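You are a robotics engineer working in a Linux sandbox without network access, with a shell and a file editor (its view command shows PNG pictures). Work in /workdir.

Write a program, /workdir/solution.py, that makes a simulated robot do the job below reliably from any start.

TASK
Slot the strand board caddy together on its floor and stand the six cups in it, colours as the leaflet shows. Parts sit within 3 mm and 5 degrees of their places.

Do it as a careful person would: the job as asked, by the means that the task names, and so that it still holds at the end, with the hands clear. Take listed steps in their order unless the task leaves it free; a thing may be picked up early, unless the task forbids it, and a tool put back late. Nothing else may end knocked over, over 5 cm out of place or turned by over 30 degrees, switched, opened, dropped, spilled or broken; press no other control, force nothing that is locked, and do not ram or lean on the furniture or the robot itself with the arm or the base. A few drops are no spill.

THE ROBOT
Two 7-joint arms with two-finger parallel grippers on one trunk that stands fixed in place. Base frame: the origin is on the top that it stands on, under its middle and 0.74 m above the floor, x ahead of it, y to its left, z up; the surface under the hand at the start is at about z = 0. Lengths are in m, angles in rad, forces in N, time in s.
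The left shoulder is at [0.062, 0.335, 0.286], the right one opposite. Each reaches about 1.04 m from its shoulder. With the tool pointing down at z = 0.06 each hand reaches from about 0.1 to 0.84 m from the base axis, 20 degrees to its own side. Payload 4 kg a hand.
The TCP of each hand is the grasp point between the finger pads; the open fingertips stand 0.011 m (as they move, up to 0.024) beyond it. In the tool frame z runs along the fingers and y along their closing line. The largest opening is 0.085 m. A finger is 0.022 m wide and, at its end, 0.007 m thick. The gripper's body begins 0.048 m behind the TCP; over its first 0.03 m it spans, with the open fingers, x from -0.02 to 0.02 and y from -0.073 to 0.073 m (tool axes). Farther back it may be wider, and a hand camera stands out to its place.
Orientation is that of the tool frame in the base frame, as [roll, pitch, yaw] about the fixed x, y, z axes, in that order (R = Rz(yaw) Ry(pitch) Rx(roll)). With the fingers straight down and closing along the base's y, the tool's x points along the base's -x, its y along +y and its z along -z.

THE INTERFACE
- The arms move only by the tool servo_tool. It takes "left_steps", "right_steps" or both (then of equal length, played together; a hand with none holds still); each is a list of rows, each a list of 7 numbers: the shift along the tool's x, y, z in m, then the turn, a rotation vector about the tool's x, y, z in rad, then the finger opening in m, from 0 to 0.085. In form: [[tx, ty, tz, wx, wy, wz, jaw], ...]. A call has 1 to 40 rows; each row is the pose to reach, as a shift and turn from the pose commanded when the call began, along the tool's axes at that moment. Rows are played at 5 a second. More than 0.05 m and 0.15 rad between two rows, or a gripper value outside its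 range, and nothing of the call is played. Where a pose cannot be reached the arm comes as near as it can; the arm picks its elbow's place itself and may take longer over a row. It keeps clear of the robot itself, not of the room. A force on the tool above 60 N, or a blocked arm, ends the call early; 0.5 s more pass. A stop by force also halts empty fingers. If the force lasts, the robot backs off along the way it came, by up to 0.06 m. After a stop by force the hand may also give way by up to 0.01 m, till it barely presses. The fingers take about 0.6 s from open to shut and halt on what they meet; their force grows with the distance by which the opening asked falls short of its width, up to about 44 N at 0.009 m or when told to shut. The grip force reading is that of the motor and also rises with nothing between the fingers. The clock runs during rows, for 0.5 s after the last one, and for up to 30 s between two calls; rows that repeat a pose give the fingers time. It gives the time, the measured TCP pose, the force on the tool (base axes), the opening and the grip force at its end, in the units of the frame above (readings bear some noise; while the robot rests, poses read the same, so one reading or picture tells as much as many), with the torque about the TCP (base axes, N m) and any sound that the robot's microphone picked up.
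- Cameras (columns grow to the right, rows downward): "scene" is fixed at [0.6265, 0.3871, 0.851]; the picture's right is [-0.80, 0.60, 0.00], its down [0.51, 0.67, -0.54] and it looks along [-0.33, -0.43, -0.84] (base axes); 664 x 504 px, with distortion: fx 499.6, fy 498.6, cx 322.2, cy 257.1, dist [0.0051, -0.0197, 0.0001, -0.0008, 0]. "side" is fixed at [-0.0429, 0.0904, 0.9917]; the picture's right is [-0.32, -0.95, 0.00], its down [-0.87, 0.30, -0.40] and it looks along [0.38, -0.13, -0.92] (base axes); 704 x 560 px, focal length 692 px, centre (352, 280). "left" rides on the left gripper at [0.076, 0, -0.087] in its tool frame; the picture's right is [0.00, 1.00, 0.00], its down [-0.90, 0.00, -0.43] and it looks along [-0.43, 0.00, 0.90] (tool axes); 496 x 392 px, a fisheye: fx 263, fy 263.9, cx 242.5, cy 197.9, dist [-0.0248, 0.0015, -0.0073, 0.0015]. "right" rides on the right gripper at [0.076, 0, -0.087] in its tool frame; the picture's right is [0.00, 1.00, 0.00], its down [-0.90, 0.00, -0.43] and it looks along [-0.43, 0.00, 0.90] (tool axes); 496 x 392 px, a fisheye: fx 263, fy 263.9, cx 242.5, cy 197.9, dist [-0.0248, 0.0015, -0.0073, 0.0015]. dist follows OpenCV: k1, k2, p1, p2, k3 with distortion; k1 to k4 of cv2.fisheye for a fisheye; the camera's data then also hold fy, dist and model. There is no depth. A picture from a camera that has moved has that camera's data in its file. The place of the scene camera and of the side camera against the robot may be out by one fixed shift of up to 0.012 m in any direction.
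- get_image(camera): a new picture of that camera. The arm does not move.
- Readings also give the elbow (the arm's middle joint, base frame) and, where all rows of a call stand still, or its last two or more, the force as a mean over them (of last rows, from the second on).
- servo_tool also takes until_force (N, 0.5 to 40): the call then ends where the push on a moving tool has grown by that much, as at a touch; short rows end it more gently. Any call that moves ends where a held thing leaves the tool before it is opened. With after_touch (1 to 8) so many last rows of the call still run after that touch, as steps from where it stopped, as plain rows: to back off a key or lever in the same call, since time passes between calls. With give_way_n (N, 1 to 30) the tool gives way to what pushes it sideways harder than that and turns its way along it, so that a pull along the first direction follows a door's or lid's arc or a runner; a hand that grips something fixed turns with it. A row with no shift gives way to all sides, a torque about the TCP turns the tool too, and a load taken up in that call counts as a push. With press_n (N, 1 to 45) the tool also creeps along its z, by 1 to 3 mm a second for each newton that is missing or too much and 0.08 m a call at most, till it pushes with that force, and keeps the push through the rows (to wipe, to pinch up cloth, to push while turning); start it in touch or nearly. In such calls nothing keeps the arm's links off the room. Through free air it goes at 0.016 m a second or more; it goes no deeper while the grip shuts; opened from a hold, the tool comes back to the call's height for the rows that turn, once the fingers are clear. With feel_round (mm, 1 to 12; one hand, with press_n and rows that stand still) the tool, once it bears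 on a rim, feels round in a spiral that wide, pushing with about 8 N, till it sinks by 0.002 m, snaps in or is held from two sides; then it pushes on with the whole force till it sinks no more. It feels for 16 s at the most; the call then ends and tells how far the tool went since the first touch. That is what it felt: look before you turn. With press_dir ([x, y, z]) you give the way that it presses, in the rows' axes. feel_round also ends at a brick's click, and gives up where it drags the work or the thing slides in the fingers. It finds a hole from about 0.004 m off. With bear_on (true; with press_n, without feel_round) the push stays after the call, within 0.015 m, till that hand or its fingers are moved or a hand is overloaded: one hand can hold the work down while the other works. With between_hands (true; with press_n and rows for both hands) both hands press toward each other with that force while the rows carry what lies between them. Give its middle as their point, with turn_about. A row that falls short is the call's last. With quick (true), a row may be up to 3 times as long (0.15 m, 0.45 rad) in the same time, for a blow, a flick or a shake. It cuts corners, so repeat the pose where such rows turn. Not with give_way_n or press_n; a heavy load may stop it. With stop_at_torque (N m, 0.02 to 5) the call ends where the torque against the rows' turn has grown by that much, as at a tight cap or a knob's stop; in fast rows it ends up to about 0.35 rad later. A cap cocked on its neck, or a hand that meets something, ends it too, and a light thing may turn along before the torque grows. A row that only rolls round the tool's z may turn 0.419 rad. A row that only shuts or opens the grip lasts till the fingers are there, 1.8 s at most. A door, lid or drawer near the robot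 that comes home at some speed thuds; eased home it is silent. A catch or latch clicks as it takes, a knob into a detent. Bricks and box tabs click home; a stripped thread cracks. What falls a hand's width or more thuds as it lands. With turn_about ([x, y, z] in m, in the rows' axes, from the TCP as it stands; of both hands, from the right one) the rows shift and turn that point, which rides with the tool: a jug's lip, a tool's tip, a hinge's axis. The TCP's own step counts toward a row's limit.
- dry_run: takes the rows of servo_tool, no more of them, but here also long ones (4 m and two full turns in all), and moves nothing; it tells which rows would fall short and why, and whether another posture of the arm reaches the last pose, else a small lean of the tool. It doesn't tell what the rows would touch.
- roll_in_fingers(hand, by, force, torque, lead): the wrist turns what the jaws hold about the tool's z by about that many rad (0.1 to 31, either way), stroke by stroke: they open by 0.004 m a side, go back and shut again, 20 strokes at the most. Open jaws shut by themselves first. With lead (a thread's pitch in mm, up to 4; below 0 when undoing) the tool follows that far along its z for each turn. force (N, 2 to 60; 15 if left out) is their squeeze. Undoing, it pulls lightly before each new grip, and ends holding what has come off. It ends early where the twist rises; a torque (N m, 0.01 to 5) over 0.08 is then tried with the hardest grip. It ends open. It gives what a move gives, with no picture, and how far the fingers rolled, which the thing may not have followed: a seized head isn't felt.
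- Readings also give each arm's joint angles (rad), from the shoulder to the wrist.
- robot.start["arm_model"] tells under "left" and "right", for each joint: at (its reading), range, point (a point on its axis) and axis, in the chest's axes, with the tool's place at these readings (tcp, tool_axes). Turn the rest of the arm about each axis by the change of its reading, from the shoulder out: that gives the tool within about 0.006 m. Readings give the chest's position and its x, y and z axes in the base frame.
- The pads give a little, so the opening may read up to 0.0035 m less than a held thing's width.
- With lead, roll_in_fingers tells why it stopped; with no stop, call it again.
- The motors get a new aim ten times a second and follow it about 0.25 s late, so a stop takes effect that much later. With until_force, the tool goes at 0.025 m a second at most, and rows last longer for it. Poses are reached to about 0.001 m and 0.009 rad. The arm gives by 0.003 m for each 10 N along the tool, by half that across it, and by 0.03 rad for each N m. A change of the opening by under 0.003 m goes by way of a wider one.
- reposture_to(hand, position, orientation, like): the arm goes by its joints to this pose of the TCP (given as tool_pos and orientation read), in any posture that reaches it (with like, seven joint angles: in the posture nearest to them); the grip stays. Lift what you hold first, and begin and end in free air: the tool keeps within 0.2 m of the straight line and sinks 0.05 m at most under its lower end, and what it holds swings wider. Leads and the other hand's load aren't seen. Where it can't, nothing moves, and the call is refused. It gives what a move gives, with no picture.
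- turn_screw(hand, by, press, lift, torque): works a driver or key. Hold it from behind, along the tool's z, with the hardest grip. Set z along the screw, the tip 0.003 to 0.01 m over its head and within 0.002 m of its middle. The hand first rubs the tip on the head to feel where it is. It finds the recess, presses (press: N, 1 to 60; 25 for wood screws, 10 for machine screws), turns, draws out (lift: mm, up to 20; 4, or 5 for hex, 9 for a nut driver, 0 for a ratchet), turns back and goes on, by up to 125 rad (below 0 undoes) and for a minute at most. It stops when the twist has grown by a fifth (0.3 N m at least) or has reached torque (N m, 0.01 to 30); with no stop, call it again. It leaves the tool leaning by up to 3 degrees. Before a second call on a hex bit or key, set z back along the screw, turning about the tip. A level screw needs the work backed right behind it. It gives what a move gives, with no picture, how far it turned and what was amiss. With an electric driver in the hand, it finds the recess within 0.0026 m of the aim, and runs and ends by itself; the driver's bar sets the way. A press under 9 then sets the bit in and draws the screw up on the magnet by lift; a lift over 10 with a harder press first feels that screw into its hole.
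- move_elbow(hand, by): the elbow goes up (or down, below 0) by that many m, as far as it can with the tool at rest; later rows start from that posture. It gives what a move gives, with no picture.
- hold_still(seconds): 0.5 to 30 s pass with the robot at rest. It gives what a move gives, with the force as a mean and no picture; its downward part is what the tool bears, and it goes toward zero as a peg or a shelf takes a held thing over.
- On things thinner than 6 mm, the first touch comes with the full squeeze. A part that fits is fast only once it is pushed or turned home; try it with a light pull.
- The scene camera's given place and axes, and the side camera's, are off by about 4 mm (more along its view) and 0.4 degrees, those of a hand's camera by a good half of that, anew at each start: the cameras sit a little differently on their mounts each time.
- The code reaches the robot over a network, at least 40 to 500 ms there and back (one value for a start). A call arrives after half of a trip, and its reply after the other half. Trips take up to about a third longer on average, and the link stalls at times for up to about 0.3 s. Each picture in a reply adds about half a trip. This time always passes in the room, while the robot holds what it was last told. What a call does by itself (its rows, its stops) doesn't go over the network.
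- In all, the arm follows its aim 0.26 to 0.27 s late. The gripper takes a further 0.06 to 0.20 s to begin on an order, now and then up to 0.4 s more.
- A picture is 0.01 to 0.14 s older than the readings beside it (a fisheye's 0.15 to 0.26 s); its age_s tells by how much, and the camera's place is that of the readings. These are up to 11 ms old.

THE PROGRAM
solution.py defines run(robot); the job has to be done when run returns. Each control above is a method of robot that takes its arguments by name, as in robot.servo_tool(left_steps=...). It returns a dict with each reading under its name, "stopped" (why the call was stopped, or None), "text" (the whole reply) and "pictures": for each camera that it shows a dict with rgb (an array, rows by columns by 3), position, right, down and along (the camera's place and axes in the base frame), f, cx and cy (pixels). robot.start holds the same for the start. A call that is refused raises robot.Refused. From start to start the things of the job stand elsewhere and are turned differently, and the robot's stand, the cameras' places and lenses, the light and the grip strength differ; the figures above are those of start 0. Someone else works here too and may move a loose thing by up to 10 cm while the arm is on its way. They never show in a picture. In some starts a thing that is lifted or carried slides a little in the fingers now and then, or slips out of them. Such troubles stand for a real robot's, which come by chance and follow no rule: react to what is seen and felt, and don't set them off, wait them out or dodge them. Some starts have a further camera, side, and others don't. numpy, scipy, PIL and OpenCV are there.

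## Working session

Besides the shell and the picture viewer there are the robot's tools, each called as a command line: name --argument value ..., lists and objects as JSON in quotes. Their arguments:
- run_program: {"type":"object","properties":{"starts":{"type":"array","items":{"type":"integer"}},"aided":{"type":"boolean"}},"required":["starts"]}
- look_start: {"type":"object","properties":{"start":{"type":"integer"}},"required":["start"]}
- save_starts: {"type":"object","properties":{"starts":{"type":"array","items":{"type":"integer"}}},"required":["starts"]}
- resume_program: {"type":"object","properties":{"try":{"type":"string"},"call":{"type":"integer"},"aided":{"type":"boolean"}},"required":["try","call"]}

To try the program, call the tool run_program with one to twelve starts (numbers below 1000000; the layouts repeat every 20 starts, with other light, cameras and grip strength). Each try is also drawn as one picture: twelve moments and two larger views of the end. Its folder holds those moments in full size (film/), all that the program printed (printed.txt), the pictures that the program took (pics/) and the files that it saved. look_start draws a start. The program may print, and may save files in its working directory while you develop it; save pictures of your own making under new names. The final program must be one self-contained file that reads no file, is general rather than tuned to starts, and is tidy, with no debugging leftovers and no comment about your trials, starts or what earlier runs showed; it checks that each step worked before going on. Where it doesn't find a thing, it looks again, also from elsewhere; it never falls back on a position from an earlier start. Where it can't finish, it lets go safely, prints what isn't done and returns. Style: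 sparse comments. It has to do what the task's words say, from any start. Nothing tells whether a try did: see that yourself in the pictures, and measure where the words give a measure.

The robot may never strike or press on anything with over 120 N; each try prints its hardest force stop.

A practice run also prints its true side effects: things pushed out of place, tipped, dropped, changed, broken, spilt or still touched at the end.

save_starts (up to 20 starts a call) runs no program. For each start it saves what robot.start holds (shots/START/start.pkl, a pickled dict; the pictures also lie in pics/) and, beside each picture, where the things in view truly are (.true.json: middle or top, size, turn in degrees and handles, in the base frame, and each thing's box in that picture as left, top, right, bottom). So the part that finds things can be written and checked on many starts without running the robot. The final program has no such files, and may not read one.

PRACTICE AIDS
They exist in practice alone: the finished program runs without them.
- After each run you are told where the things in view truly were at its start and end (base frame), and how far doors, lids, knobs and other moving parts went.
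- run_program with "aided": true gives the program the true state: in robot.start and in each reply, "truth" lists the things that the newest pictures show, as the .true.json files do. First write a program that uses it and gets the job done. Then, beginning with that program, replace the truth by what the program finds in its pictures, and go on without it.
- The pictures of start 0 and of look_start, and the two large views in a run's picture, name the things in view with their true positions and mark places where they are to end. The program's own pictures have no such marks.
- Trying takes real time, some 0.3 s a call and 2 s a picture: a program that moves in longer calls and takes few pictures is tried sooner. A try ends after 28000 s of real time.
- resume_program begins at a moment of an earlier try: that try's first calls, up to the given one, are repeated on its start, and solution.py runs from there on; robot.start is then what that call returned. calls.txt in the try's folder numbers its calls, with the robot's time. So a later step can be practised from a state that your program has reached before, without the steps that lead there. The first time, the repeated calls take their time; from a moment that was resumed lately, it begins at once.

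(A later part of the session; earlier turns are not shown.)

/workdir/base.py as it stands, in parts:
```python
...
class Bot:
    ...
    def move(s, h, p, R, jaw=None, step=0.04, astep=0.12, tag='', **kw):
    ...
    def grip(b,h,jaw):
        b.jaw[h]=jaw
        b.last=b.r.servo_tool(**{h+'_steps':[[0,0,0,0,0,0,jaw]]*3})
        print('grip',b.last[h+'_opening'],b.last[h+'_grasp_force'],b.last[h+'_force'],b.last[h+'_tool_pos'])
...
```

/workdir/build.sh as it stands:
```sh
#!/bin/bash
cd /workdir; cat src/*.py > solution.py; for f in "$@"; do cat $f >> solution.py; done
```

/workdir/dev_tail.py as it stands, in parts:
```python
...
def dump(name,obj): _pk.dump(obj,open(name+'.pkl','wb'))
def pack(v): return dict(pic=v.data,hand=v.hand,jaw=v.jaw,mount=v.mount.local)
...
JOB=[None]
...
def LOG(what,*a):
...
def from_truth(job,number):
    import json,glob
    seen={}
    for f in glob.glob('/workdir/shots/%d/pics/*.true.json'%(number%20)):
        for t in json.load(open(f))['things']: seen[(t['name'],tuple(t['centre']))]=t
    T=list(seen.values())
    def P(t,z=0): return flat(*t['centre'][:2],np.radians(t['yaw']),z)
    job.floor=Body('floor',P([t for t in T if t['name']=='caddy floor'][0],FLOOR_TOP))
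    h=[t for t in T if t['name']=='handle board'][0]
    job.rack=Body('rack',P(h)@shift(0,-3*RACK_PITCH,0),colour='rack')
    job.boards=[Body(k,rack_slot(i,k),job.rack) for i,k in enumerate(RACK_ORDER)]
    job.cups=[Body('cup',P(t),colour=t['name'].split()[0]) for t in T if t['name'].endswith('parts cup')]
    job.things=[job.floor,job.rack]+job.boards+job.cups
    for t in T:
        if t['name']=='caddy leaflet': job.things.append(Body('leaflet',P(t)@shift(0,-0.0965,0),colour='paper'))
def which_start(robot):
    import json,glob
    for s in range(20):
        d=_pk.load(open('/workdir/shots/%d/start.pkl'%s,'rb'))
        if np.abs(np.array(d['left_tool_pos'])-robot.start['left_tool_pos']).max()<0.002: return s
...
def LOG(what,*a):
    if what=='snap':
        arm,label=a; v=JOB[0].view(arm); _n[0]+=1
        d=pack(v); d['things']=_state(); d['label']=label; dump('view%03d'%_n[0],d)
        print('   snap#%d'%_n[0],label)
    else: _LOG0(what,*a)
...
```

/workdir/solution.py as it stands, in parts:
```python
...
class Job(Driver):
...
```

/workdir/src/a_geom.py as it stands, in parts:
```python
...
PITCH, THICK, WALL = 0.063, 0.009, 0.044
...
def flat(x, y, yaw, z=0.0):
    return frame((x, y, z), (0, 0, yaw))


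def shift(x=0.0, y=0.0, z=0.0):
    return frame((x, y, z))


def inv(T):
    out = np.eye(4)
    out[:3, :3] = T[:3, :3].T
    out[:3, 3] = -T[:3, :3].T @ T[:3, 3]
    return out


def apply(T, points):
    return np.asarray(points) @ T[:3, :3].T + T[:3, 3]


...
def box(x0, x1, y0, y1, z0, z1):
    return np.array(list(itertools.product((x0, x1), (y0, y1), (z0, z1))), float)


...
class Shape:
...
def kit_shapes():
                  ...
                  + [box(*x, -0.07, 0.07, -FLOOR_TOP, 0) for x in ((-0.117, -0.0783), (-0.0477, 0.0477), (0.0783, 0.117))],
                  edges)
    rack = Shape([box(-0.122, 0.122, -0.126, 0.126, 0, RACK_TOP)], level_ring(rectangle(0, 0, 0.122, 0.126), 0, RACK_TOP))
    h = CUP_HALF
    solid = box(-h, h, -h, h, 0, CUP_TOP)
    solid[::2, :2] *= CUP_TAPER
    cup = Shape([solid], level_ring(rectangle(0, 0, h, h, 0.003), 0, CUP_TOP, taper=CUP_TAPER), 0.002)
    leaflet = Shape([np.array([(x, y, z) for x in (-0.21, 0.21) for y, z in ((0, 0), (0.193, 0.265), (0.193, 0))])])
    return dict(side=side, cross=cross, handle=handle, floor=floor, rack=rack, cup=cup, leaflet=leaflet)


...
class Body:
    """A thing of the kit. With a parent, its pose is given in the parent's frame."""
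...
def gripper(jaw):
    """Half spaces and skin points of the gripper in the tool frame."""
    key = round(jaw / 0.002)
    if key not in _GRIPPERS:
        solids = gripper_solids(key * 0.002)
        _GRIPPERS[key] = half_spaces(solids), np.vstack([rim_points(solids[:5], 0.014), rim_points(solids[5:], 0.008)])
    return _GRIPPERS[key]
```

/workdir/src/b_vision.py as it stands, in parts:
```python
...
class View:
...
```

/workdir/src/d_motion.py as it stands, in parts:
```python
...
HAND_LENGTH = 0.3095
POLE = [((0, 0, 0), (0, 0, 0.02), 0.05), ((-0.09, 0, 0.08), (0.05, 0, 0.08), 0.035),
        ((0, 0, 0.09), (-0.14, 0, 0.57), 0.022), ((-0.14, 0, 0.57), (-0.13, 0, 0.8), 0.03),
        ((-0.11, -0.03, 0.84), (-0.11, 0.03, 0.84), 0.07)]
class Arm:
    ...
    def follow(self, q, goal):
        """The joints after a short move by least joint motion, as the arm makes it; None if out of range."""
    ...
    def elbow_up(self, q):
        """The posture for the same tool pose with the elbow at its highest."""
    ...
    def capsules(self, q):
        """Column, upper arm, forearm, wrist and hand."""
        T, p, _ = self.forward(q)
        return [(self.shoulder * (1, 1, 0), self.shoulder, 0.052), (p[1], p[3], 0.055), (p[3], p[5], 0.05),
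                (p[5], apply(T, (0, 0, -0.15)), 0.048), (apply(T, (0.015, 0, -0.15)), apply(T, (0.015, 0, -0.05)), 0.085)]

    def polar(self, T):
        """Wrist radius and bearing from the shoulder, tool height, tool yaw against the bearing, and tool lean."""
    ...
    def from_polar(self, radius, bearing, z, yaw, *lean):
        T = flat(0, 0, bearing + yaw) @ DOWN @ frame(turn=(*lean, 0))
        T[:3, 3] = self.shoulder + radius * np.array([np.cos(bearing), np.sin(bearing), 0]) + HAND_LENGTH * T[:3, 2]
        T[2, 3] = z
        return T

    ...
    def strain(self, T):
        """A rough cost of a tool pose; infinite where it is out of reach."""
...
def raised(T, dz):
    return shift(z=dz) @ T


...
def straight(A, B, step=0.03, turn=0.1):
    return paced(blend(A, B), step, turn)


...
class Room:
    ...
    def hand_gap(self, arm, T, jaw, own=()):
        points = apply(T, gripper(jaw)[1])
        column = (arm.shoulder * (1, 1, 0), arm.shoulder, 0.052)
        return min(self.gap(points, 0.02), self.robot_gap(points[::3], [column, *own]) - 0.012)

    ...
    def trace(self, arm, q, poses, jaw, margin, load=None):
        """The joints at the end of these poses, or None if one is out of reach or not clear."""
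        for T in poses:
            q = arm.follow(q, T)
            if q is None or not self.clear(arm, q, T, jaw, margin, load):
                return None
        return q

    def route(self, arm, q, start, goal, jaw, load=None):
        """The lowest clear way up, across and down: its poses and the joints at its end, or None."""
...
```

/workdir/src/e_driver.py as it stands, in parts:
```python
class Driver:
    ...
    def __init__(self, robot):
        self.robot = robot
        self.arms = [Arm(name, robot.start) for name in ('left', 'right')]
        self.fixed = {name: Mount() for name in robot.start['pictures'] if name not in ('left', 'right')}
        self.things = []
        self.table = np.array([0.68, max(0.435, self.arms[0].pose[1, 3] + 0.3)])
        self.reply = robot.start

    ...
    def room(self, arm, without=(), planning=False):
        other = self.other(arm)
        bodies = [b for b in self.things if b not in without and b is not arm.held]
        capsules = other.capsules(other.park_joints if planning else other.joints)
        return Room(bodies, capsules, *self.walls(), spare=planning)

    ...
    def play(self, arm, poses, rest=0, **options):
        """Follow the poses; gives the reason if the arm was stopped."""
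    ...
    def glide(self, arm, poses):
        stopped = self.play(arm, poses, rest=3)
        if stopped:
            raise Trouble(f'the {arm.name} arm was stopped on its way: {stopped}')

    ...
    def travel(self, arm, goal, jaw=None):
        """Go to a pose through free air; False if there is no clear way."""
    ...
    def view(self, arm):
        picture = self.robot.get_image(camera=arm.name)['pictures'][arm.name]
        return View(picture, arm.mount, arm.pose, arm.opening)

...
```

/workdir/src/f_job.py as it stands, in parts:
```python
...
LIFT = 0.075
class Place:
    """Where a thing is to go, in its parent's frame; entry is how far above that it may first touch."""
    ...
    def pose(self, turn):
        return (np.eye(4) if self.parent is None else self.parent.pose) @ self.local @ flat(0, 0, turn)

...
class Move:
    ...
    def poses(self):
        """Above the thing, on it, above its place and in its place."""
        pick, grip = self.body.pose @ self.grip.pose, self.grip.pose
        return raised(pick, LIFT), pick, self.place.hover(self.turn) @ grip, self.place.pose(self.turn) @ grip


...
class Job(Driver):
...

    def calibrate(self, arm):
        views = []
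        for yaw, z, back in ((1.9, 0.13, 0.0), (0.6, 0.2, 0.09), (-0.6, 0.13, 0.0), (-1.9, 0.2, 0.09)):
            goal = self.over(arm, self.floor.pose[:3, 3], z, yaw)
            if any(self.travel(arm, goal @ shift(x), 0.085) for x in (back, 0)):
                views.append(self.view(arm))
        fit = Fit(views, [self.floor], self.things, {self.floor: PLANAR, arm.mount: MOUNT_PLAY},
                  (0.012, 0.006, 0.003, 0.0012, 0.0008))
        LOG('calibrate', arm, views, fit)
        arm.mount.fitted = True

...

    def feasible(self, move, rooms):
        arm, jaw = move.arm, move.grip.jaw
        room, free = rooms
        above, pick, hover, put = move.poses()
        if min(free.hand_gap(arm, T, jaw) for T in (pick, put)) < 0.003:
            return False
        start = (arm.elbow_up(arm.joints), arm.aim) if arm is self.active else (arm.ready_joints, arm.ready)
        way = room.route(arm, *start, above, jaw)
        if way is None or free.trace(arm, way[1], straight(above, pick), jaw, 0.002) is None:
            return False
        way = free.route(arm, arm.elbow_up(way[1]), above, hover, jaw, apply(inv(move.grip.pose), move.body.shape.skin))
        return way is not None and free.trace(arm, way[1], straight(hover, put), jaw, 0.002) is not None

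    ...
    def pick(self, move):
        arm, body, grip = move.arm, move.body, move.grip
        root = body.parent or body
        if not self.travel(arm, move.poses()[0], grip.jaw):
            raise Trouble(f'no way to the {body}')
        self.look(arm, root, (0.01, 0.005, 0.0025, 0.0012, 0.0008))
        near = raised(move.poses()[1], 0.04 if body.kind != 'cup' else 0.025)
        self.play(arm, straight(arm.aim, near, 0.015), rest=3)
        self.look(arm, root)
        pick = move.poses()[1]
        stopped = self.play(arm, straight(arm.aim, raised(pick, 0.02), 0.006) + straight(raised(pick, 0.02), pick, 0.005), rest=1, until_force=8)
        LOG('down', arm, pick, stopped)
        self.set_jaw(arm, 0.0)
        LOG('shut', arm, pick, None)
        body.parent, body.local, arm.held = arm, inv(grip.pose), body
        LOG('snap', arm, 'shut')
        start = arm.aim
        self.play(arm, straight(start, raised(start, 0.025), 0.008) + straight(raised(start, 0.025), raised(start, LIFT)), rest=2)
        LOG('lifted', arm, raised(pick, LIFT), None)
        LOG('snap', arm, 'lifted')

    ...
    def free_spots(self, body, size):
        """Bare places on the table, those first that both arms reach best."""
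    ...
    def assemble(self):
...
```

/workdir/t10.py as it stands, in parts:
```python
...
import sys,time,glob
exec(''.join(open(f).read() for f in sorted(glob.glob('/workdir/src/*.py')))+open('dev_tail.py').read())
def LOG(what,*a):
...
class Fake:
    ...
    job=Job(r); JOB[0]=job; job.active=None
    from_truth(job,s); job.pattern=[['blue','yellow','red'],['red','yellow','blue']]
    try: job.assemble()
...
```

View /workdir/v/a.png

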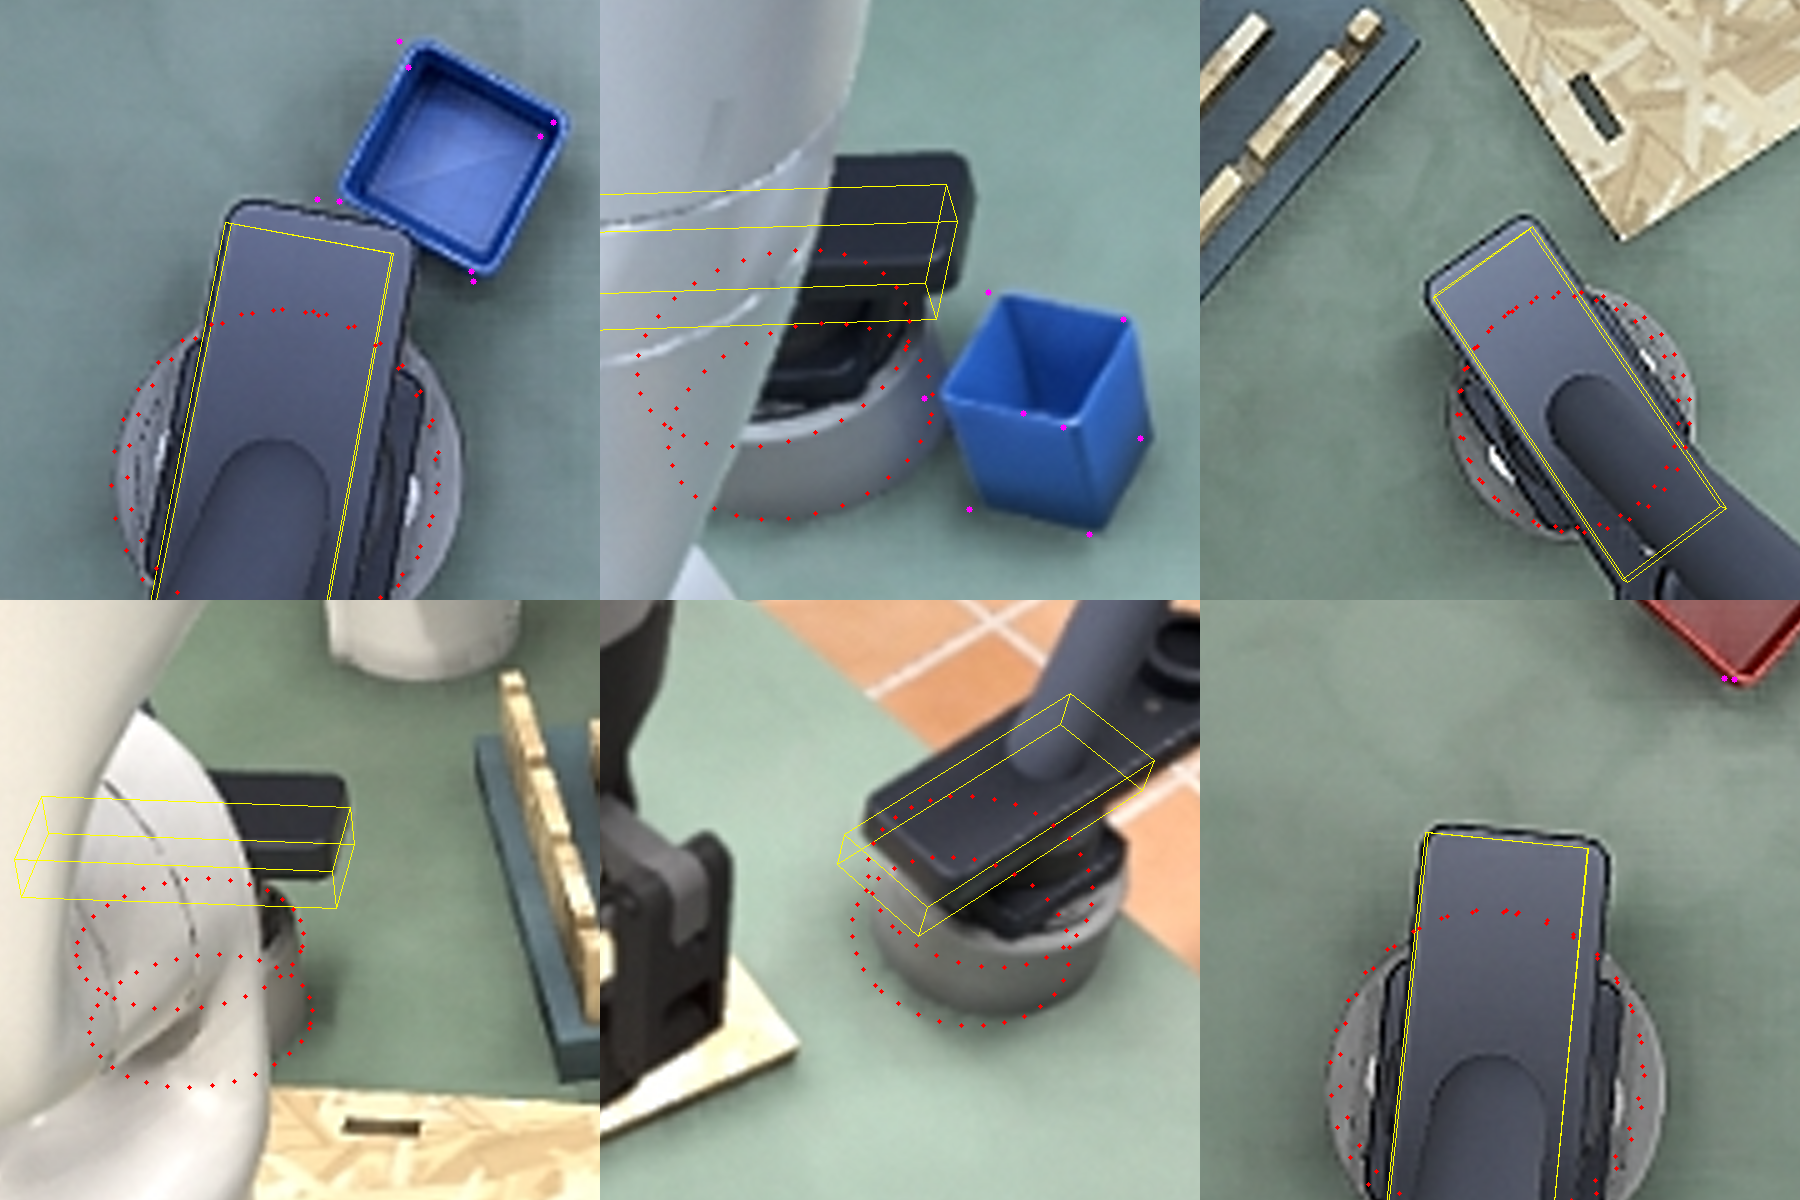

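```bash
cd /workdir && python - <<'EOF'
s=open('src/a_geom.py').read()
s=s.replace("    return dict(side=side, cross=cross, handle=handle, floor=floor, rack=rack, cup=cup, leaflet=leaflet)",
"    foot = Shape([box(-0.11, 0.071, -0.027, 0.027, 0.083, 0.11), box(-0.048, 0.048, -0.046, 0.046, 0, 0.083)])\n    return dict(side=side, cross=cross, handle=handle, floor=floor, rack=rack, cup=cup, leaflet=leaflet, foot=foot)")
open('src/a_geom.py','w').write(s)
s=open('src/d_motion.py').read()
s=s.replace('''POLE = [((0, 0, 0), (0, 0, 0.02), 0.05), ((-0.09, 0, 0.08), (0.05, 0, 0.08), 0.035),
        ((0, 0, 0.09), (-0.14, 0, 0.57), 0.022),''','''POLE = [((0, 0, 0.1), (-0.14, 0, 0.57), 0.022),''')
open('src/d_motion.py','w').write(s)
s=open('src/e_driver.py').read()
s=s.replace("self.things = []","self.things = [Body('foot', np.eye(4), colour='robot')]")
open('src/e_driver.py','w').write(s)
s=open('dev_tail.py').read()
s=s.replace("job.things=[job.floor,job.rack]","job.things+=[job.floor,job.rack]")
open('dev_tail.py','w').write(s)
s=open('src/f_job.py').read()
s=s.replace('''    def feasible(self, move, rooms):''','''    def lift_off(self, move, room):
        """The way up with the thing in hand; a loose one may be drawn away from what overhangs it."""
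        pick = move.poses()[1]
        load = apply(move.body.pose, move.body.shape.skin[::2]) + (0, 0, 0.01)
        slants = [(0, 0)] + [(0.012, 0), (-0.012, 0), (0, 0.012), (0, -0.012)] * (move.body.parent is None)

        def gap(slant):
            return min(0.005, *(room.gap(load + (*slant, z), 0.01) for z in (0.003, 0.03, 0.06)))
        bend = shift(*max(slants, key=gap), 0.015) @ pick
        return straight(pick, bend, 0.006) + straight(bend, raised(bend, 0.015), 0.01) + straight(raised(bend, 0.015), raised(bend, LIFT - 0.015))

    def feasible(self, move, rooms):''')
s=s.replace('''        way = free.route(arm, arm.elbow_up(way[1]), above,''','''        lifted = self.lift_off(move, free)[-1]
        if free.trace(arm, way[1], [lifted], jaw, 0.002) is None:
            return False
        way = free.route(arm, arm.elbow_up(arm.follow(way[1], lifted)), lifted,''')
s=s.replace('''        body.parent, body.local, arm.held = arm, inv(grip.pose), body
        LOG('snap', arm, 'shut')
        start = arm.aim
        self.play(arm, straight(start, raised(start, 0.025), 0.008) + straight(raised(start, 0.025), raised(start, LIFT)), rest=2)''','''        way = self.lift_off(move, self.room(arm, [body]))
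        body.parent, body.local, arm.held = arm, inv(grip.pose), body
        LOG('snap', arm, 'shut')
        self.play(arm, way, rest=2)''')
open('src/f_job.py','w').write(s)
EOF
(timeout 570 python t10.py 1 8 9 > o1.txt 2>&1 &  timeout 570 python t10.py 11 12 > o2.txt 2>&1; wait); cat o1.txt o2.txt | cut -c1-400 | head -60
```

```text
start 1:^^^ Rsi(1) Rsi(1) Rcr(1) Rcr(1) Rha/0.2(1) Rcr(1) Rcr/0.2(0) Rha(1) Rye(1) Ryep/0.2(1) Rblp(2) Rrep(2) Rrep(1) Lblp(3)^
start 8:^^^^ Rsi(1) Rsi/0.2(1) Rcr(1) Rcr/0.2(1)^^ Lha/0.2(2)^ Lcr(1)^ Lcr(1)^ Lha/0.2(1) Lye(1) Lye(1) Lblp(2) Rrep(3) Rrep(1) Rblp(1)
start 9:^ Rsi/0.2(6) Rsi/0.2(2) Rcr(1) Rcr(1) Rha/0.4(2) Rcr/0.2(1)^^ Lcr(1)^^ Rha/0.2(4) Rye(2) Rye(1) Rblp(2) Rrep(2)^^ Lrep(3) Lblp(1)
start 11:^^ Rsi(5) Rsi(1) Rcr(1) Rcr(1) Rha/0.2(1) Rcr/0.2(1) Rcr/0.2(0)^ Rha/0.2(1) Rye(1) Rye(1) Rblp(2) Rrep(2) Rrep(1) Rblp/0.2(1)
start 12:^^^ Lsi(2) Lsi/0.2(1) Lcr(1) Lcr/0.2(1) Lha(1) Lcr(1) Lcr(0) Lha(1)^^ Rye/0.7(38)^^ Lye(3) Rye/0.2(2)^ Rblp/0.2(2) Rrep(2)  TROUBLE no arm can bring the red cup to its place right [ 0.21  0.31 -0.73  2.23  0.27  0.71  0.41] [ 0.29  0.81  0.14  0.72  0.04 -0.  ] goal None None
```

```bash
cd /workdir && cat > t12.py <<'EOF'
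import sys; sys.argv=sys.argv[:1]
exec(open('t10.py').read())
r=Fake(_pk.load(open('shots/12/start.pkl','rb'))); job=Job(r); JOB[0]=job; job.active=None; from_truth(job,12)
fl=job.floor
for b,T in zip([job.boards[i] for i in (0,3,1,2,4,5,6)],[shift(0,-PITCH),shift(0,PITCH)]+[flat(x*PITCH,0,np.pi/2) for x in(-1.5,-.5,.5,1.5)]+[np.eye(4)]): b.parent,b.local=fl,T
for c,y in zip(job.cups[2:4],(1,-1)): c.parent,c.local=fl,shift(0,y*PITCH/2)
cup=job.cups[0]; print(cup,cup.pose[:2,3])
pl=Place(fl,shift(PITCH,PITCH/2),WALL,(0,0.008))
for arm in job.arms:
    room=job.room(arm,[cup],True)
    for g in GRIPS['cup'][:21]:
        for turn in np.arange(0,6,np.pi/2):
            m=Move(arm,cup,g,pl,turn); _,_,hov,put=m.poses()
            pts=apply(put,gripper(g.jaw)[1])
            if room.gap(pts,0.02)>0.002: print(arm.name,g.width,round(g.cost,2),round(turn,1),'gap %.3f hand %.3f'%(room.gap(pts,0.02),room.hand_gap(arm,put,g.jaw)),'strain %.1f %.1f'%(arm.strain(put),arm.strain(hov)),np.round(arm.polar(put),2))
print(job.free_spots(None,0.065)[:18:3])
EOF
python t12.py
```

```text
red cup [ 0.39 -0.15]
left 0.0015 0.7 0.0 gap 0.003 hand 0.001 strain 0.0 0.0 [ 0.55 -1.51  0.08 -1.66 -0.04  0.  ]
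left 0.0015 0.7 4.7 gap 0.004 hand 0.004 strain inf inf [ 0.51 -1.58  0.08  3.11 -0.04  0.  ]
left 0.0015 0.7 0.0 gap 0.003 hand -0.003 strain 0.0 0.0 [ 0.55 -1.51  0.08  1.48  0.04 -0.  ]
left 0.0015 0.7 4.7 gap 0.004 hand -0.005 strain 0.0 0.0 [ 0.51 -1.58  0.08 -0.03  0.04 -0.  ]
left 0.0015 1.1 4.7 gap 0.004 hand 0.004 strain inf inf [ 0.57 -1.58  0.09  3.12 -0.04  0.2 ]
left 0.0015 1.1 0.0 gap 0.004 hand -0.003 strain 0.0 0.0 [ 0.54 -1.63  0.09  1.59  0.04  0.2 ]
left 0.0015 1.1 0.0 gap 0.004 hand -0.003 strain 0.0 0.0 [ 0.54 -1.63  0.09 -1.55 -0.04 -0.2 ]
left 0.0015 1.1 4.7 gap 0.004 hand -0.037 strain 0.0 0.0 [ 0.57 -1.58  0.09 -0.02  0.04 -0.2 ]
left 0.0015 2.73 4.7 gap 0.004 hand -0.016 strain inf inf [ 0.65 -1.58  0.09  3.13 -0.04  0.45]
left 0.0015 2.73 0.0 gap 0.004 hand 0.001 strain 0.0 0.0 [ 0.55 -1.77  0.09  1.73  0.04  0.45]
left 0.0015 2.73 0.0 gap 0.004 hand -0.003 strain 0.0 0.0 [ 0.55 -1.77  0.09 -1.41 -0.04 -0.45]
left 0.0015 2.73 4.7 gap 0.004 hand -0.058 strain 0.0 0.2 [ 0.65 -1.58  0.09 -0.01  0.04 -0.45]
left 0.0015 5.6 4.7 gap 0.004 hand -0.045 strain inf inf [ 0.72 -1.58  0.09  3.13 -0.04  0.7 ]
left 0.0015 5.6 0.0 gap 0.004 hand 0.003 strain 0.0 0.0 [ 0.56 -1.89  0.09  1.84  0.04  0.7 ]
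left 0.0015 5.6 0.0 gap 0.004 hand -0.002 strain 0.0 0.0 [ 0.56 -1.89  0.09 -1.3  -0.04 -0.7 ]
left 0.0015 5.6 4.7 gap 0.004 hand -0.058 strain inf inf [ 0.72 -1.58  0.09 -0.01  0.04 -0.7 ]
right 0.0015 0.7 0.0 gap 0.003 hand 0.001 strain inf inf [ 0.12  1.3   0.08  1.8  -0.04  0.  ]
right 0.0015 0.7 4.7 gap 0.004 hand 0.004 strain inf inf [ 0.15  1.6   0.08 -0.06 -0.04  0.  ]
right 0.0015 0.7 0.0 gap 0.003 hand -0.003 strain inf inf [ 0.12  1.3   0.08 -1.34  0.04 -0.  ]
right 0.0015 0.7 4.7 gap 0.004 hand -0.005 strain inf inf [ 0.15  1.6   0.08  3.08  0.04 -0.  ]
right 0.0015 1.1 4.7 gap 0.004 hand 0.004 strain inf inf [ 0.09  1.64  0.09 -0.1  -0.04  0.2 ]
right 0.0015 1.1 0.0 gap 0.004 hand -0.003 strain inf inf [ 0.12  1.85  0.09 -1.89  0.04  0.2 ]
right 0.0015 1.1 0.0 gap 0.004 hand -0.003 strain inf inf [ 0.12  1.85  0.09  1.26 -0.04 -0.2 ]
right 0.0015 1.1 4.7 gap 0.004 hand -0.037 strain inf inf [ 0.09  1.64  0.09  3.04  0.04 -0.2 ]
right 0.0015 2.73 4.7 gap 0.004 hand -0.016 strain inf inf [ 0.01  2.19  0.09 -0.64 -0.04  0.45]
right 0.0015 2.73 0.0 gap 0.004 hand 0.001 strain inf inf [ 0.16  2.31  0.09 -2.35  0.04  0.45]
right 0.0015 2.73 0.0 gap 0.004 hand -0.003 strain inf inf [ 0.16  2.31  0.09  0.79 -0.04 -0.45]
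right 0.0015 2.73 4.7 gap 0.004 hand -0.058 strain inf inf [ 0.01  2.19  0.09  2.5   0.04 -0.45]
right 0.0015 5.6 4.7 gap 0.004 hand -0.045 strain inf inf [ 0.06 -1.72  0.09 -3.02 -0.04  0.7 ]
right 0.0015 5.6 0.0 gap 0.004 hand 0.003 strain inf inf [ 0.22  2.53  0.09 -2.58  0.04  0.7 ]
right 0.0015 5.6 0.0 gap 0.004 hand -0.002 strain inf inf [ 0.22  2.53  0.09  0.56 -0.04 -0.7 ]
right 0.0015 5.6 4.7 gap 0.004 hand -0.058 strain inf inf [ 0.06 -1.72  0.09  0.12  0.04 -0.7 ]
[(np.float64(0.44999999999999996), np.float64(0.17999999999999944)), (np.float64(0.44999999999999996), np.float64(0.20999999999999935)), (np.float64(0.24), np.float64(0.32999999999999924)), (np.float64(0.21), np.float64(0.32999999999999924)), (np.float64(0.42), np.float64(0.2699999999999993)), (np.float64(0.51), np.float64(0.20999999999999935))]
```

```bash
cd /workdir && python - <<'EOF'
s=open('src/d_motion.py').read()
s=s.replace("self.shoulder, 0.052)","self.shoulder, 0.048)").replace("[column, *own]) - 0.012)","[column, *own]) - 0.006)")
open('src/d_motion.py','w').write(s)
s=open('src/f_job.py').read()
s=s.replace('''    def calibrate(self, arm):''','''    def survey(self):
        views = [View(self.robot.start['pictures'][arm.name], arm.mount, arm.pose) for arm in self.arms]
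        for arm in self.arms:
            self.glide(arm, straight(arm.aim, raised(arm.aim, max(0.0, 0.38 - arm.aim[2, 3]))))
        for arm in sorted(self.arms, key=lambda a: -abs(a.pose[1, 3])):
            side = np.sign(arm.shoulder[1])
            for goal in (arm.from_polar(0.27, -0.35 * side, 0.42, 1.9 * side, 0, 0), arm.ready):
                if self.travel(arm, goal):
                    views.append(self.view(arm))
            self.active = arm
        return views

    def calibrate(self, arm):''')
open('src/f_job.py','w').write(s)
EOF
cat > x3.py <<'EOF'

def run(robot):
    job=Job(robot); JOB[0]=job; job.active=None
    views=job.survey(); dump('survey',[dict(pack(v),name=[a.name for a in job.arms if a.mount is v.mount][0]) for v in views])
    from_truth(job,which_start(robot)); job.pattern=[['blue','yellow','red'],['red','yellow','blue']]
    try: job.assemble()
    except Trouble as e: print('TROUBLE',e)
    print('\n'*3000)
EOF
cat >> t10.py <<'EOF'
EOF
sed -i 's/^    from_truth(job,s); /    job.survey(); from_truth(job,s); /' t10.py
./build.sh dev_tail.py x3.py; (timeout 570 python t10.py 12 14 > o1.txt 2>&1 &  timeout 570 python t10.py 3 7 > o2.txt 2>&1; wait); cat o1.txt o2.txt | cut -c1-400 | head -60
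```

```text
start 12: Lsi(2)^ Lsi/0.2(1) Lcr(1)^ Lcr/0.2(1) Lha(2) Lcr(1) Lcr(1) Lha(1) Lyep/0.5(21)^ Lye(3)^^ Rye/0.2(10)^ Rblp/0.2(2) Rrep(2)  TROUBLE no arm can bring the red cup to its place right [ 0.18  0.32 -0.76  2.23  0.29  0.72  0.39] [ 0.29  0.81  0.14  0.72  0.04 -0.  ] goal None None

start 14:^ Lsi(2) Lsi(1) Lcr(1) Lcr(1) Lha(1) Lcr(1) Lcr(0)^ Lha(1)^ Lye(1) Lye(1) Lblp(2) Lrep(2)^ Rrep(4)^^ Rblp(1)
start 3:^ Lsi(5)^^ Rsi(2) Rcr(2) Rcr(1) Rha(1) Rcr(1) Rcr(1) Rha(1) Rye(1) Rye(2) Rblp(2) Rrep(2) Rrep/0.5(3)^ Rblp(2)
start 7:^ Lsi(2) Lsi(1) Lcr(1) Lcr(1) Lha(1) Lcr(1) Lcr(0) Lha(1) Rye(3) Rye(1) Rblp(2) Lrep/0.5(22) Rrep(3) Rblp/0.5(1)^
```

```bash
cd /workdir && sed -i "/print('\\\\n'\*3000)/d" x3.py && cat >> dev_tail.py <<'EOF'
_LOG2=LOG
def LOG(what,*a):
    import contextlib
    with open('log.txt','a') as f, contextlib.redirect_stdout(f): _LOG2(what,*a)
EOF
./build.sh dev_tail.py x3.py; tail -8 solution.py
```

```text
    with open('log.txt','a') as f, contextlib.redirect_stdout(f): _LOG2(what,*a)

def run(robot):
    job=Job(robot); JOB[0]=job; job.active=None
    views=job.survey(); dump('survey',[dict(pack(v),name=[a.name for a in job.arms if a.mount is v.mount][0]) for v in views])
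    from_truth(job,which_start(robot)); job.pattern=[['blue','yellow','red'],['red','yellow','blue']]
    try: job.assemble()
    except Trouble as e: print('TROUBLE',e)
```

run_program --starts '[15,7,8]'

```text
start 15: the program ran to its end; ended at 139 s after 69 calls; force stops 0; side effects: cd side1 is still touched; picture: runs/009_start15/film.png
truly, at the start (base frame, m): caddy floor middle [0.354, -0.094, 0.006], turned -91.0 degrees; caddy side middle [0.225, 0.262, 0.034], turned -109.0 degrees; caddy side middle [0.327, 0.226, 0.034], turned -109.0 degrees; cross board middle [0.259, 0.25, 0.028], turned -109.0 degrees; cross board middle [0.293, 0.238, 0.028], turned -109.0 degrees; cross board middle [0.361, 0.214, 0.028], turned -109.0 degrees; cross board middle [0.395, 0.202, 0.028], turned -109.0 degrees; handle board middle [0.428, 0.19, 0.066], turned -109.0 degrees; red parts cup middle [0.164, -0.114, 0.031], turned 58.0 degrees; red parts cup middle [0.44, -0.305, 0.031], turned 114.0 degrees; yellow parts cup middle [0.353, -0.267, 0.031], turned 104.0 degrees; yellow parts cup middle [0.385, -0.399, 0.031], turned -178.0 degrees; blue parts cup middle [0.495, -0.144, 0.031], turned 123.0 degrees; blue parts cup middle [0.204, -0.345, 0.031], turned 170.0 degrees; slotted board holder middle [0.327, 0.226, 0.011], turned -109.0 degrees; caddy leaflet middle [0.664, -0.122, 0.133], turned -92.0 degrees
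truly, at the end (base frame, m): caddy floor middle [0.35, -0.093, 0.006], turned -91.0 degrees; caddy side middle [0.225, 0.262, 0.034], turned -109.0 degrees; caddy side middle [0.413, -0.094, 0.032], turned -91.0 degrees; cross board middle [0.259, 0.25, 0.028], turned -109.0 degrees; cross board middle [0.293, 0.238, 0.028], turned -109.0 degrees; cross board middle [0.36, 0.214, 0.028], turned -109.0 degrees; cross board middle [0.394, 0.202, 0.028], turned -109.0 degrees; handle board middle [0.428, 0.19, 0.066], turned -109.0 degrees; red parts cup middle [0.164, -0.114, 0.031], turned 58.0 degrees; red parts cup middle [0.44, -0.305, 0.031], turned 114.0 degrees; yellow parts cup middle [0.353, -0.267, 0.031], turned 104.0 degrees; yellow parts cup middle [0.385, -0.399, 0.031], turned -178.0 degrees; blue parts cup middle [0.495, -0.144, 0.031], turned 123.0 degrees; blue parts cup middle [0.204, -0.345, 0.031], turned 170.0 degrees; caddy leaflet middle [0.664, -0.122, 0.133], turned -92.0 degrees; slotted board holder middle [0.327, 0.226, 0.011], turned -109.0 degrees
TROUBLE the side board does not go in

start 7: the program ran to its end; ended at 116 s after 65 calls; force stops 0; side effects: cd side0 is still touched; picture: runs/009_start7/film.png
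truly, at the start (base frame, m): caddy floor middle [0.327, -0.161, 0.006], turned -20.0 degrees; caddy side middle [0.271, 0.106, 0.034], turned -82.0 degrees; caddy side middle [0.378, 0.122, 0.034], turned -82.0 degrees; cross board middle [0.307, 0.111, 0.028], turned -82.0 degrees; cross board middle [0.342, 0.116, 0.028], turned -82.0 degrees; cross board middle [0.414, 0.127, 0.028], turned -82.0 degrees; cross board middle [0.449, 0.132, 0.028], turned -82.0 degrees; handle board middle [0.485, 0.137, 0.066], turned -82.0 degrees; red parts cup middle [0.196, -0.375, 0.031], turned -28.0 degrees; red parts cup middle [0.359, -0.428, 0.031], turned 18.0 degrees; yellow parts cup middle [0.413, -0.338, 0.031], turned -149.0 degrees; yellow parts cup middle [0.381, -0.525, 0.031], turned -61.0 degrees; blue parts cup middle [0.515, -0.358, 0.031], turned 172.0 degrees; blue parts cup middle [0.08, -0.49, 0.031], turned 159.0 degrees; caddy leaflet middle [0.679, -0.19, 0.133], turned -89.0 degrees; slotted board holder middle [0.378, 0.122, 0.011], turned -82.0 degrees
truly, at the end (base frame, m): caddy floor middle [0.326, -0.16, 0.006], turned -20.0 degrees; caddy side middle [0.348, -0.101, 0.032], turned -20.0 degrees; caddy side middle [0.378, 0.122, 0.034], turned -82.0 degrees; cross board middle [0.307, 0.111, 0.028], turned -82.0 degrees; cross board middle [0.342, 0.116, 0.028], turned -82.0 degrees; cross board middle [0.414, 0.127, 0.028], turned -82.0 degrees; cross board middle [0.449, 0.132, 0.028], turned -82.0 degrees; handle board middle [0.485, 0.137, 0.066], turned -82.0 degrees; red parts cup middle [0.196, -0.375, 0.031], turned -28.0 degrees; red parts cup middle [0.359, -0.428, 0.031], turned 18.0 degrees; yellow parts cup middle [0.413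, -0.338, 0.031], turned -149.0 degrees; yellow parts cup middle [0.381, -0.525, 0.031], turned -61.0 degrees; blue parts cup middle [0.515, -0.358, 0.031], turned 172.0 degrees; blue parts cup middle [0.08, -0.49, 0.031], turned 159.0 degrees; slotted board holder middle [0.378, 0.122, 0.011], turned -82.0 degrees; caddy leaflet middle [0.679, -0.19, 0.133], turned -89.0 degrees
TROUBLE the side board does not go in

start 8: the program ran to its end; ended at 760 s after 354 calls; force stops 0; side effects: none; picture: runs/009_start8/film.png
truly, at the start (base frame, m): caddy floor middle [0.386, -0.038, 0.006], turned 86.0 degrees; caddy side middle [0.241, 0.257, 0.034], turned -69.0 degrees; caddy side middle [0.342, 0.296, 0.034], turned -69.0 degrees; cross board middle [0.275, 0.27, 0.028], turned -69.0 degrees; cross board middle [0.309, 0.283, 0.028], turned -69.0 degrees; cross board middle [0.376, 0.308, 0.028], turned -69.0 degrees; cross board middle [0.41, 0.321, 0.028], turned -69.0 degrees; handle board middle [0.443, 0.334, 0.066], turned -69.0 degrees; red parts cup middle [0.534, -0.29, 0.031], turned 157.0 degrees; red parts cup middle [0.401, -0.332, 0.031], turned 61.0 degrees; yellow parts cup middle [0.2, 0.014, 0.031], turned 37.0 degrees; yellow parts cup middle [0.053, -0.17, 0.031], turned 173.0 degrees; blue parts cup middle [0.429, -0.239, 0.031], turned 151.0 degrees; blue parts cup middle [0.096, -0.03, 0.031], turned 163.0 degrees; caddy leaflet middle [0.636, 0.078, 0.133], turned -87.0 degrees; slotted board holder middle [0.342, 0.296, 0.011], turned -69.0 degrees
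truly, at the end (base frame, m): caddy floor middle [0.38, -0.033, 0.006], turned 88.0 degrees; caddy side middle [0.317, -0.031, 0.029], turned -92.0 degrees; caddy side middle [0.443, -0.036, 0.029], turned -92.0 degrees; cross board middle [0.375, -0.127, 0.034], turned 178.0 degrees; cross board middle [0.378, -0.064, 0.034], turned 178.0 degrees; cross board middle [0.384, 0.061, 0.034], turned 178.0 degrees; cross board middle [0.381, -0.001, 0.034], turned 178.0 degrees; handle board middle [0.379, -0.033, 0.072], turned -92.0 degrees; red parts cup middle [0.408, -0.096, 0.043], turned 178.0 degrees; red parts cup middle [0.352, 0.032, 0.043], turned 88.0 degrees; yellow parts cup middle [0.41, -0.036, 0.043], turned 88.0 degrees; yellow parts cup middle [0.348, -0.033, 0.043], turned 177.0 degrees; blue parts cup middle [0.415, 0.029, 0.043], turned 178.0 degrees; blue parts cup middle [0.346, -0.097, 0.043], turned 178.0 degrees; caddy leaflet middle [0.636, 0.078, 0.133], turned -87.0 degrees; slotted board holder middle [0.339, 0.294, 0.011], turned -69.0 degrees
```

```bash
cd /workdir && cut -c1-190 runs/009_start15/log.txt | head -60; cut -c1-190 runs/009_start7/log.txt | head -50
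```

```text
5 elbow [-0.062  0.116  0.042] [-0.55  0.55 -1.32  1.28  0.53  1.69  2.48] expect [ 0.01  0.28 -0.23  1.3   0.06  1.57  2.9 ]
7    got [-0.22  0.32 -0.6   1.29  0.18  1.58  2.8 ] [ 0.9  1.  -0.   0.   0.   0. ] t: 7.3
left_tool_pos: [0.4461, 0.1115, 0.3801]
left_orientation: [3.142, 0.0, 3.14]
left_force: [-0.8, 0.2, 0.1]
left_moment: [-0.02, 0.02, 0.01]
left_opening: 0.085
left_grasp_force: 0.2
left_joint a
40 elbow [-0.003  0.015  0.   ] [-0.05  0.13 -0.23  1.36  0.03  1.66 -0.03] expect [ 0.25  0.11  0.13  1.38 -0.01  1.66  0.02]
41    got [-0.05  0.13 -0.23  1.36  0.03  1.66 -0.03] [ 1.3  0.3  0.  -0.6 -6.   2. ] t: 40.7
left_tool_pos: [0.4156, 0.2761, 0.4199]
left_orientation: [3.14, 0.004, -0.148]
left_force: [-0.2, -0.5, 0.5]
left_moment: [0.01, -0.02, -0.03]
left_opening: 0.085
left_grasp_force: 0.0
left_j
59 elbow [-0.086 -0.053  0.021] [ 0.62  0.74 -0.59  1.5   0.45  1.03  0.24] expect [ 0.98  0.66  0.04  1.52 -0.03  0.97  0.62]
61    got [ 0.82  0.68 -0.24  1.51  0.18  0.98  0.45] [-0.1 -0.8 -0.1  1.6 -0.  -2.4] t: 60.9
left_tool_pos: [0.3548, -0.0939, 0.1301]
left_orientation: [-3.14, 0.0, -1.562]
left_force: [0.2, -0.5, -0.2]
left_moment: [0.01, -0.01, 0.04]
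left_opening: 0.085
left_grasp_force: 0.1
left_jo
66 calibrate#4 left
       floor [ 0.3 -0.1  0.   0.   0.  -7.6] sd [0.05 0.04 0.   0.   0.   1.6 ] ag 0.95 1485
       mount [-0.1  1.3 -0.9  2.3  0.9  3.9] sd [0.24 0.23 0.1  0.78 0.84 1.67] ag 0.95 1485
66 == left side board [   0.     0.    38.3 3141.6    0.     0. ] to [ 0. 63.] 0.0
66 elbow [-0.09  -0.033  0.016] [ 0.77  0.61 -0.61  1.48  0.37  1.17  1.42] expect [ 1.18  0.53  0.07  1.5  -0.04  1.12  1.75]
69    got [ 0.96  0.55 -0.29  1.49  0.17  1.12  1.58] [ 0.1 -0.   0.  -1.6 -4.   1.6] t: 68.6
left_tool_pos: [0.2673, -0.1187, 0.2]
left_orientation: [3.14, 0.004, -2.866]
left_force: [0.1, -0.1, -0.9]
left_moment: [0.04, 0.02, 0.0]
left_opening: 0.085
left_grasp_force: 0.0
left_joint 
73 look#5 left
       rack [ -0.9   0.4   0.    0.    0.  -10. ] sd [0.06 0.03 0.   0.   0.   0.42] ag 0.93 94
76 look#6 left
       rack [ 0.1 -0.2  0.   0.   0.   0.6] sd [0.05 0.03 0.   0.   0.   0.41] ag 0.92 92
80 down err [-0.3  0.6 -0.4 -0.4  0.  -2.8] aim [ 0.  0. -0.] F [-0.1  0.8  0.3] M [0.   0.01 0.  ] op 22.3 
82 shut err [-0.3  0.4 -0.4 -0.4  0.  -2.8] aim [ 0.  0. -0.] F [-1.  -0.8 -0.1] M [ 0.03 -0.01  0.02] op 8.9 
   snap#7 shut
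86 lifted err [-0.4  1.  -0.2 -0.4  0.  -2.8] aim [0. 0. 0.] F [-0.1 -0.5  0.3] M [-0.   -0.01 -0.03] op 8.9 
   snap#8 lifted
93 look#9 left
       floor [-0.6 -0.4  0.   0.   0.  -0.1] sd [0.11 0.09 0.   0.   0.   1.18] ag 0.98 216
95   above err [ -0.2   0.  -14.5  -0.6  -2.   -2. ] aim [  0.   0. -15.] F [-0.9 -0.9  0.4] M [0.03 0.01 0.04] op 8.9 
97   in err [ -0.5  -0.6 -12.   -1.6   9.   -2.9] aim [  0.   0. -12.] F [-0.7  0.5 -3.3] M [-0.02 -0.02 -0.04] op 8.9 stopped in row 5 (left hand): the force on the tool changed 
99 look#10 left
       floor [-0.1 -0.4  0.   0.   0.  -0. ] sd [0.09 0.11 0.   0.   0.   1.19] ag 0.94 198
101   above err [ -0.7  -0.4 -15.4  -3.6   0.   -3. ] aim [ -0.   0. -15.] F [ 0.5 -0.2  0.5] M [0.04 0.03 0.  ] op 8.9 
103   in err [ -0.2  -1.  -12.2  -1.6   5.   -3. ] aim [ -0.    0.  -12.3] F [0.3 0.1 0.1] M [0.   0.18 0.01] op 8.9 stopped in row 6 (left hand): the force on the tool changed 
104 look#11 left
       floor [-0.  -0.1  0.   0.   0.   0.8] sd [0.12 0.11 0.   0.   0.   1.45] ag 0.87 180
106   above err [ -0.4  -1.2 -14.3  -4.6  -4.   -2.2] aim [  0.   -1.3 -15.2] F [0.7 1.2 0.7] M [-0.04 -0.01  0.02] op 8.9 
29 elbow [ 0.003 -0.026  0.001] [ 0.76  0.12  0.72  1.4  -0.08  1.66  0.1 ] expect [ 0.22  0.11  0.09  1.38 -0.01  1.65  0.01]
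30    got [ 0.76  0.12  0.72  1.4  -0.08  1.66  0.1 ] [-0.3  0.3  0.5  0.6 -0.   0. ] t: 30.2
left_tool_pos: [0.4163, 0.277, 0.42]
left_orientation: [3.138, 0.002, -0.152]
left_force: [0.3, 0.0, 0.0]
left_moment: [0.02, -0.03, 0.06]
left_opening: 0.0854
left_grasp_force: 0.1
left_joint
52 calibrate#4 left
       floor [-0.8  0.1  0.   0.   0.  10.1] sd [0.04 0.03 0.   0.   0.   1.  ] ag 1.00 1580
       mount [ 1.8  0.4  4.5 -3.1  2.4 -2.5] sd [0.22 0.15 0.08 0.53 0.73 1.05] ag 1.00 1580
52 == left side board [   0.     0.    38.3 3141.6    0.     0. ] to [ 0. 63.] 0.0
59 look#5 left
       rack [-0.3 -0.3  0.   0.   0.  10.2] sd [0.06 0.03 0.   0.   0.   0.45] ag 0.97 133
61 look#6 left
       rack [ 0.4 -0.   0.   0.   0.   0. ] sd [0.06 0.03 0.   0.   0.   0.49] ag 0.99 90
65 down err [-0.7 -0.2  0.1 -3.6 -0.   3. ] aim [ 0.  0. -0.] F [-0.3  1.   0.5] M [ 0.02 -0.03  0.01] op 22.8 
67 shut err [-0.6 -0.2 -0.  -3.6 -0.   3. ] aim [ 0.  0. -0.] F [-1.2 -0.7 -0.1] M [-0.    0.   -0.03] op 8.7 
   snap#7 shut
70 lifted err [-0.7 -0.4  0.4 -3.6 -0.   3. ] aim [0. 0. 0.] F [-0.5 -0.4  0.4] M [0. 0. 0.] op 8.7 
   snap#8 lifted
75 look#9 left
       floor [ 0.4 -0.4  0.   0.   0.   1. ] sd [0.09 0.08 0.   0.   0.   0.99] ag 1.00 225
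77   above err [ -0.1  -0.  -15.9  -0.6  -0.    4. ] aim [ -0.  -0. -15.] F [-1.7 -1.4 -1.7] M [ 0.05 -0.03 -0.02] op 8.7 
78   in err [ -0.3  -0.1 -15.8  -1.6  -0.    4. ] aim [ -0.  -0. -15.] F [ 0.1 -0.7 -0. ] M [ 0.03 -0.02 -0.  ] op 8.7 stopped in row 4 (left hand): the force on the tool changed 
80 look#10 left
       floor [-0.1  0.2  0.   0.   0.   0. ] sd [0.09 0.08 0.   0.   0.   1.  ] ag 1.00 209
82   above err [  0.1   0.2 -19.5  -1.6   2.    4.1] aim [  0.   -0.  -18.8] F [-0.4  0.   0.2] M [ 0.01 -0.    0.05] op 8.7 
83   in err [  0.3  -0.1 -15.4  -1.6   2.    4.1] aim [  0.   -0.  -15.4] F [-0.6  0.4  1. ] M [-0.02  0.01  0.02] op 8.7 stopped in row 6 (left hand): the force on the tool changed 
85 look#11 left
       floor [ 0.5 -0.3  0.   0.   0.   0.2] sd [0.09 0.08 0.   0.   0.   1.03] ag 1.00 206
86   above err [  0.   -1.6 -17.8  -1.6   2.    4.2] aim [  0.   -1.3 -18.4] F [-0.6  0.   0.3] M [0.01 0.01 0.05] op 8.7 
88   in err [ -0.1  -0.9 -15.6  -1.6   2.    4.2] aim [  0.   -1.3 -15.6] F [ 0.1  0.3 -0.5] M [-0.01  0.04  0.04] op 8.7 stopped in row 5 (left hand): the force on the tool changed 
90 look#12 left
       floor [-0.2  0.2  0.   0.   0.  -0.2] sd [0.08 0.07 0.   0.   0.   0.95] ag 1.00 209
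92   above err [  0.3   0.8 -18.4  -1.6   2.    4.1] aim [  0.    1.3 -18.6] F [-0.6  0.3  0.5] M [ 0.   -0.02  0.01] op 8.7 
93   in err [  0.5   0.5 -15.7  -1.6   2.    4.1] aim [  0.    1.3 -15.7] F [-0.8 -1.6 -0.3] M [ 0.01  0.01 -0.01] op 8.7 stopped in row 5 (left hand): the force on the tool changed 
95 look#13 left
       floor [-0.   0.   0.   0.   0.  -0.2] sd [0.08 0.06 0.   0.   0.   0.87] ag 1.00 212
96   above err [  1.3  -0.1 -19.2  -1.6   2.  -13.1] aim [  1.5  -0.  -18.7] F [-0.3  0.9  0.5] M [ 0.01  0.03 -0.01] op 8.7 
98   in err [  1.3  -0.1 -16.8  -1.6   0.  -13.1] aim [  1.5  -0.  -16.8] F [-0.6 -1.2 -0.8] M [ 0.01 -0.01 -0.  ] op 8.7 stopped in row 5 (left hand): the force on the tool changed 
100 look#14 left
       floor [-0.1 -0.1  0.   0.   0.   0.4] sd [0.08 0.07 0.   0.   0.   0.89] ag 1.00 213
101   above err [ -1.4  -0.  -20.7  -1.6  -0.   13.3] aim [ -1.5  -0.  -19.8] F [-0.7  0.2  1. ] M [ 0.01 -0.01 -0.02] op 8.7 
104   in err [-1.4 -0.8 -6.1 -1.6  2.  11.3] aim [-1.5  0.  -6.1] F [ 0.5 -0.1 -0.6] M [ 0.02 -0.13 -0.06] op 9.1 stopped in row 10 (left hand): the force on the tool changed
106 look#15 left
       floor [-1.1  0.4  0.   0.   0.  -0.7] sd [0.09 0.08 0.   0.   0.   1.08] ag 1.00 181
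108   above err [ 2.  -2.6 -8.6 -3.6 -0.   5.7] aim [ 2.  -2.5 -9.1] F [-1.   1.5  0.1] M [-0.02 -0.02  0.07] op 8.7 
109   in err [ 2.5 -2.9 -6.1 -1.6 -0.   3.7] aim [ 2.  -2.5 -6.1] F [ 0.4  1.4 -0.3] M [-0.05 -0.06  0.01] op 8.7 stopped in row 5 (left hand): the force on the tool changed 
```

View /workdir/runs/009_start8/film.png

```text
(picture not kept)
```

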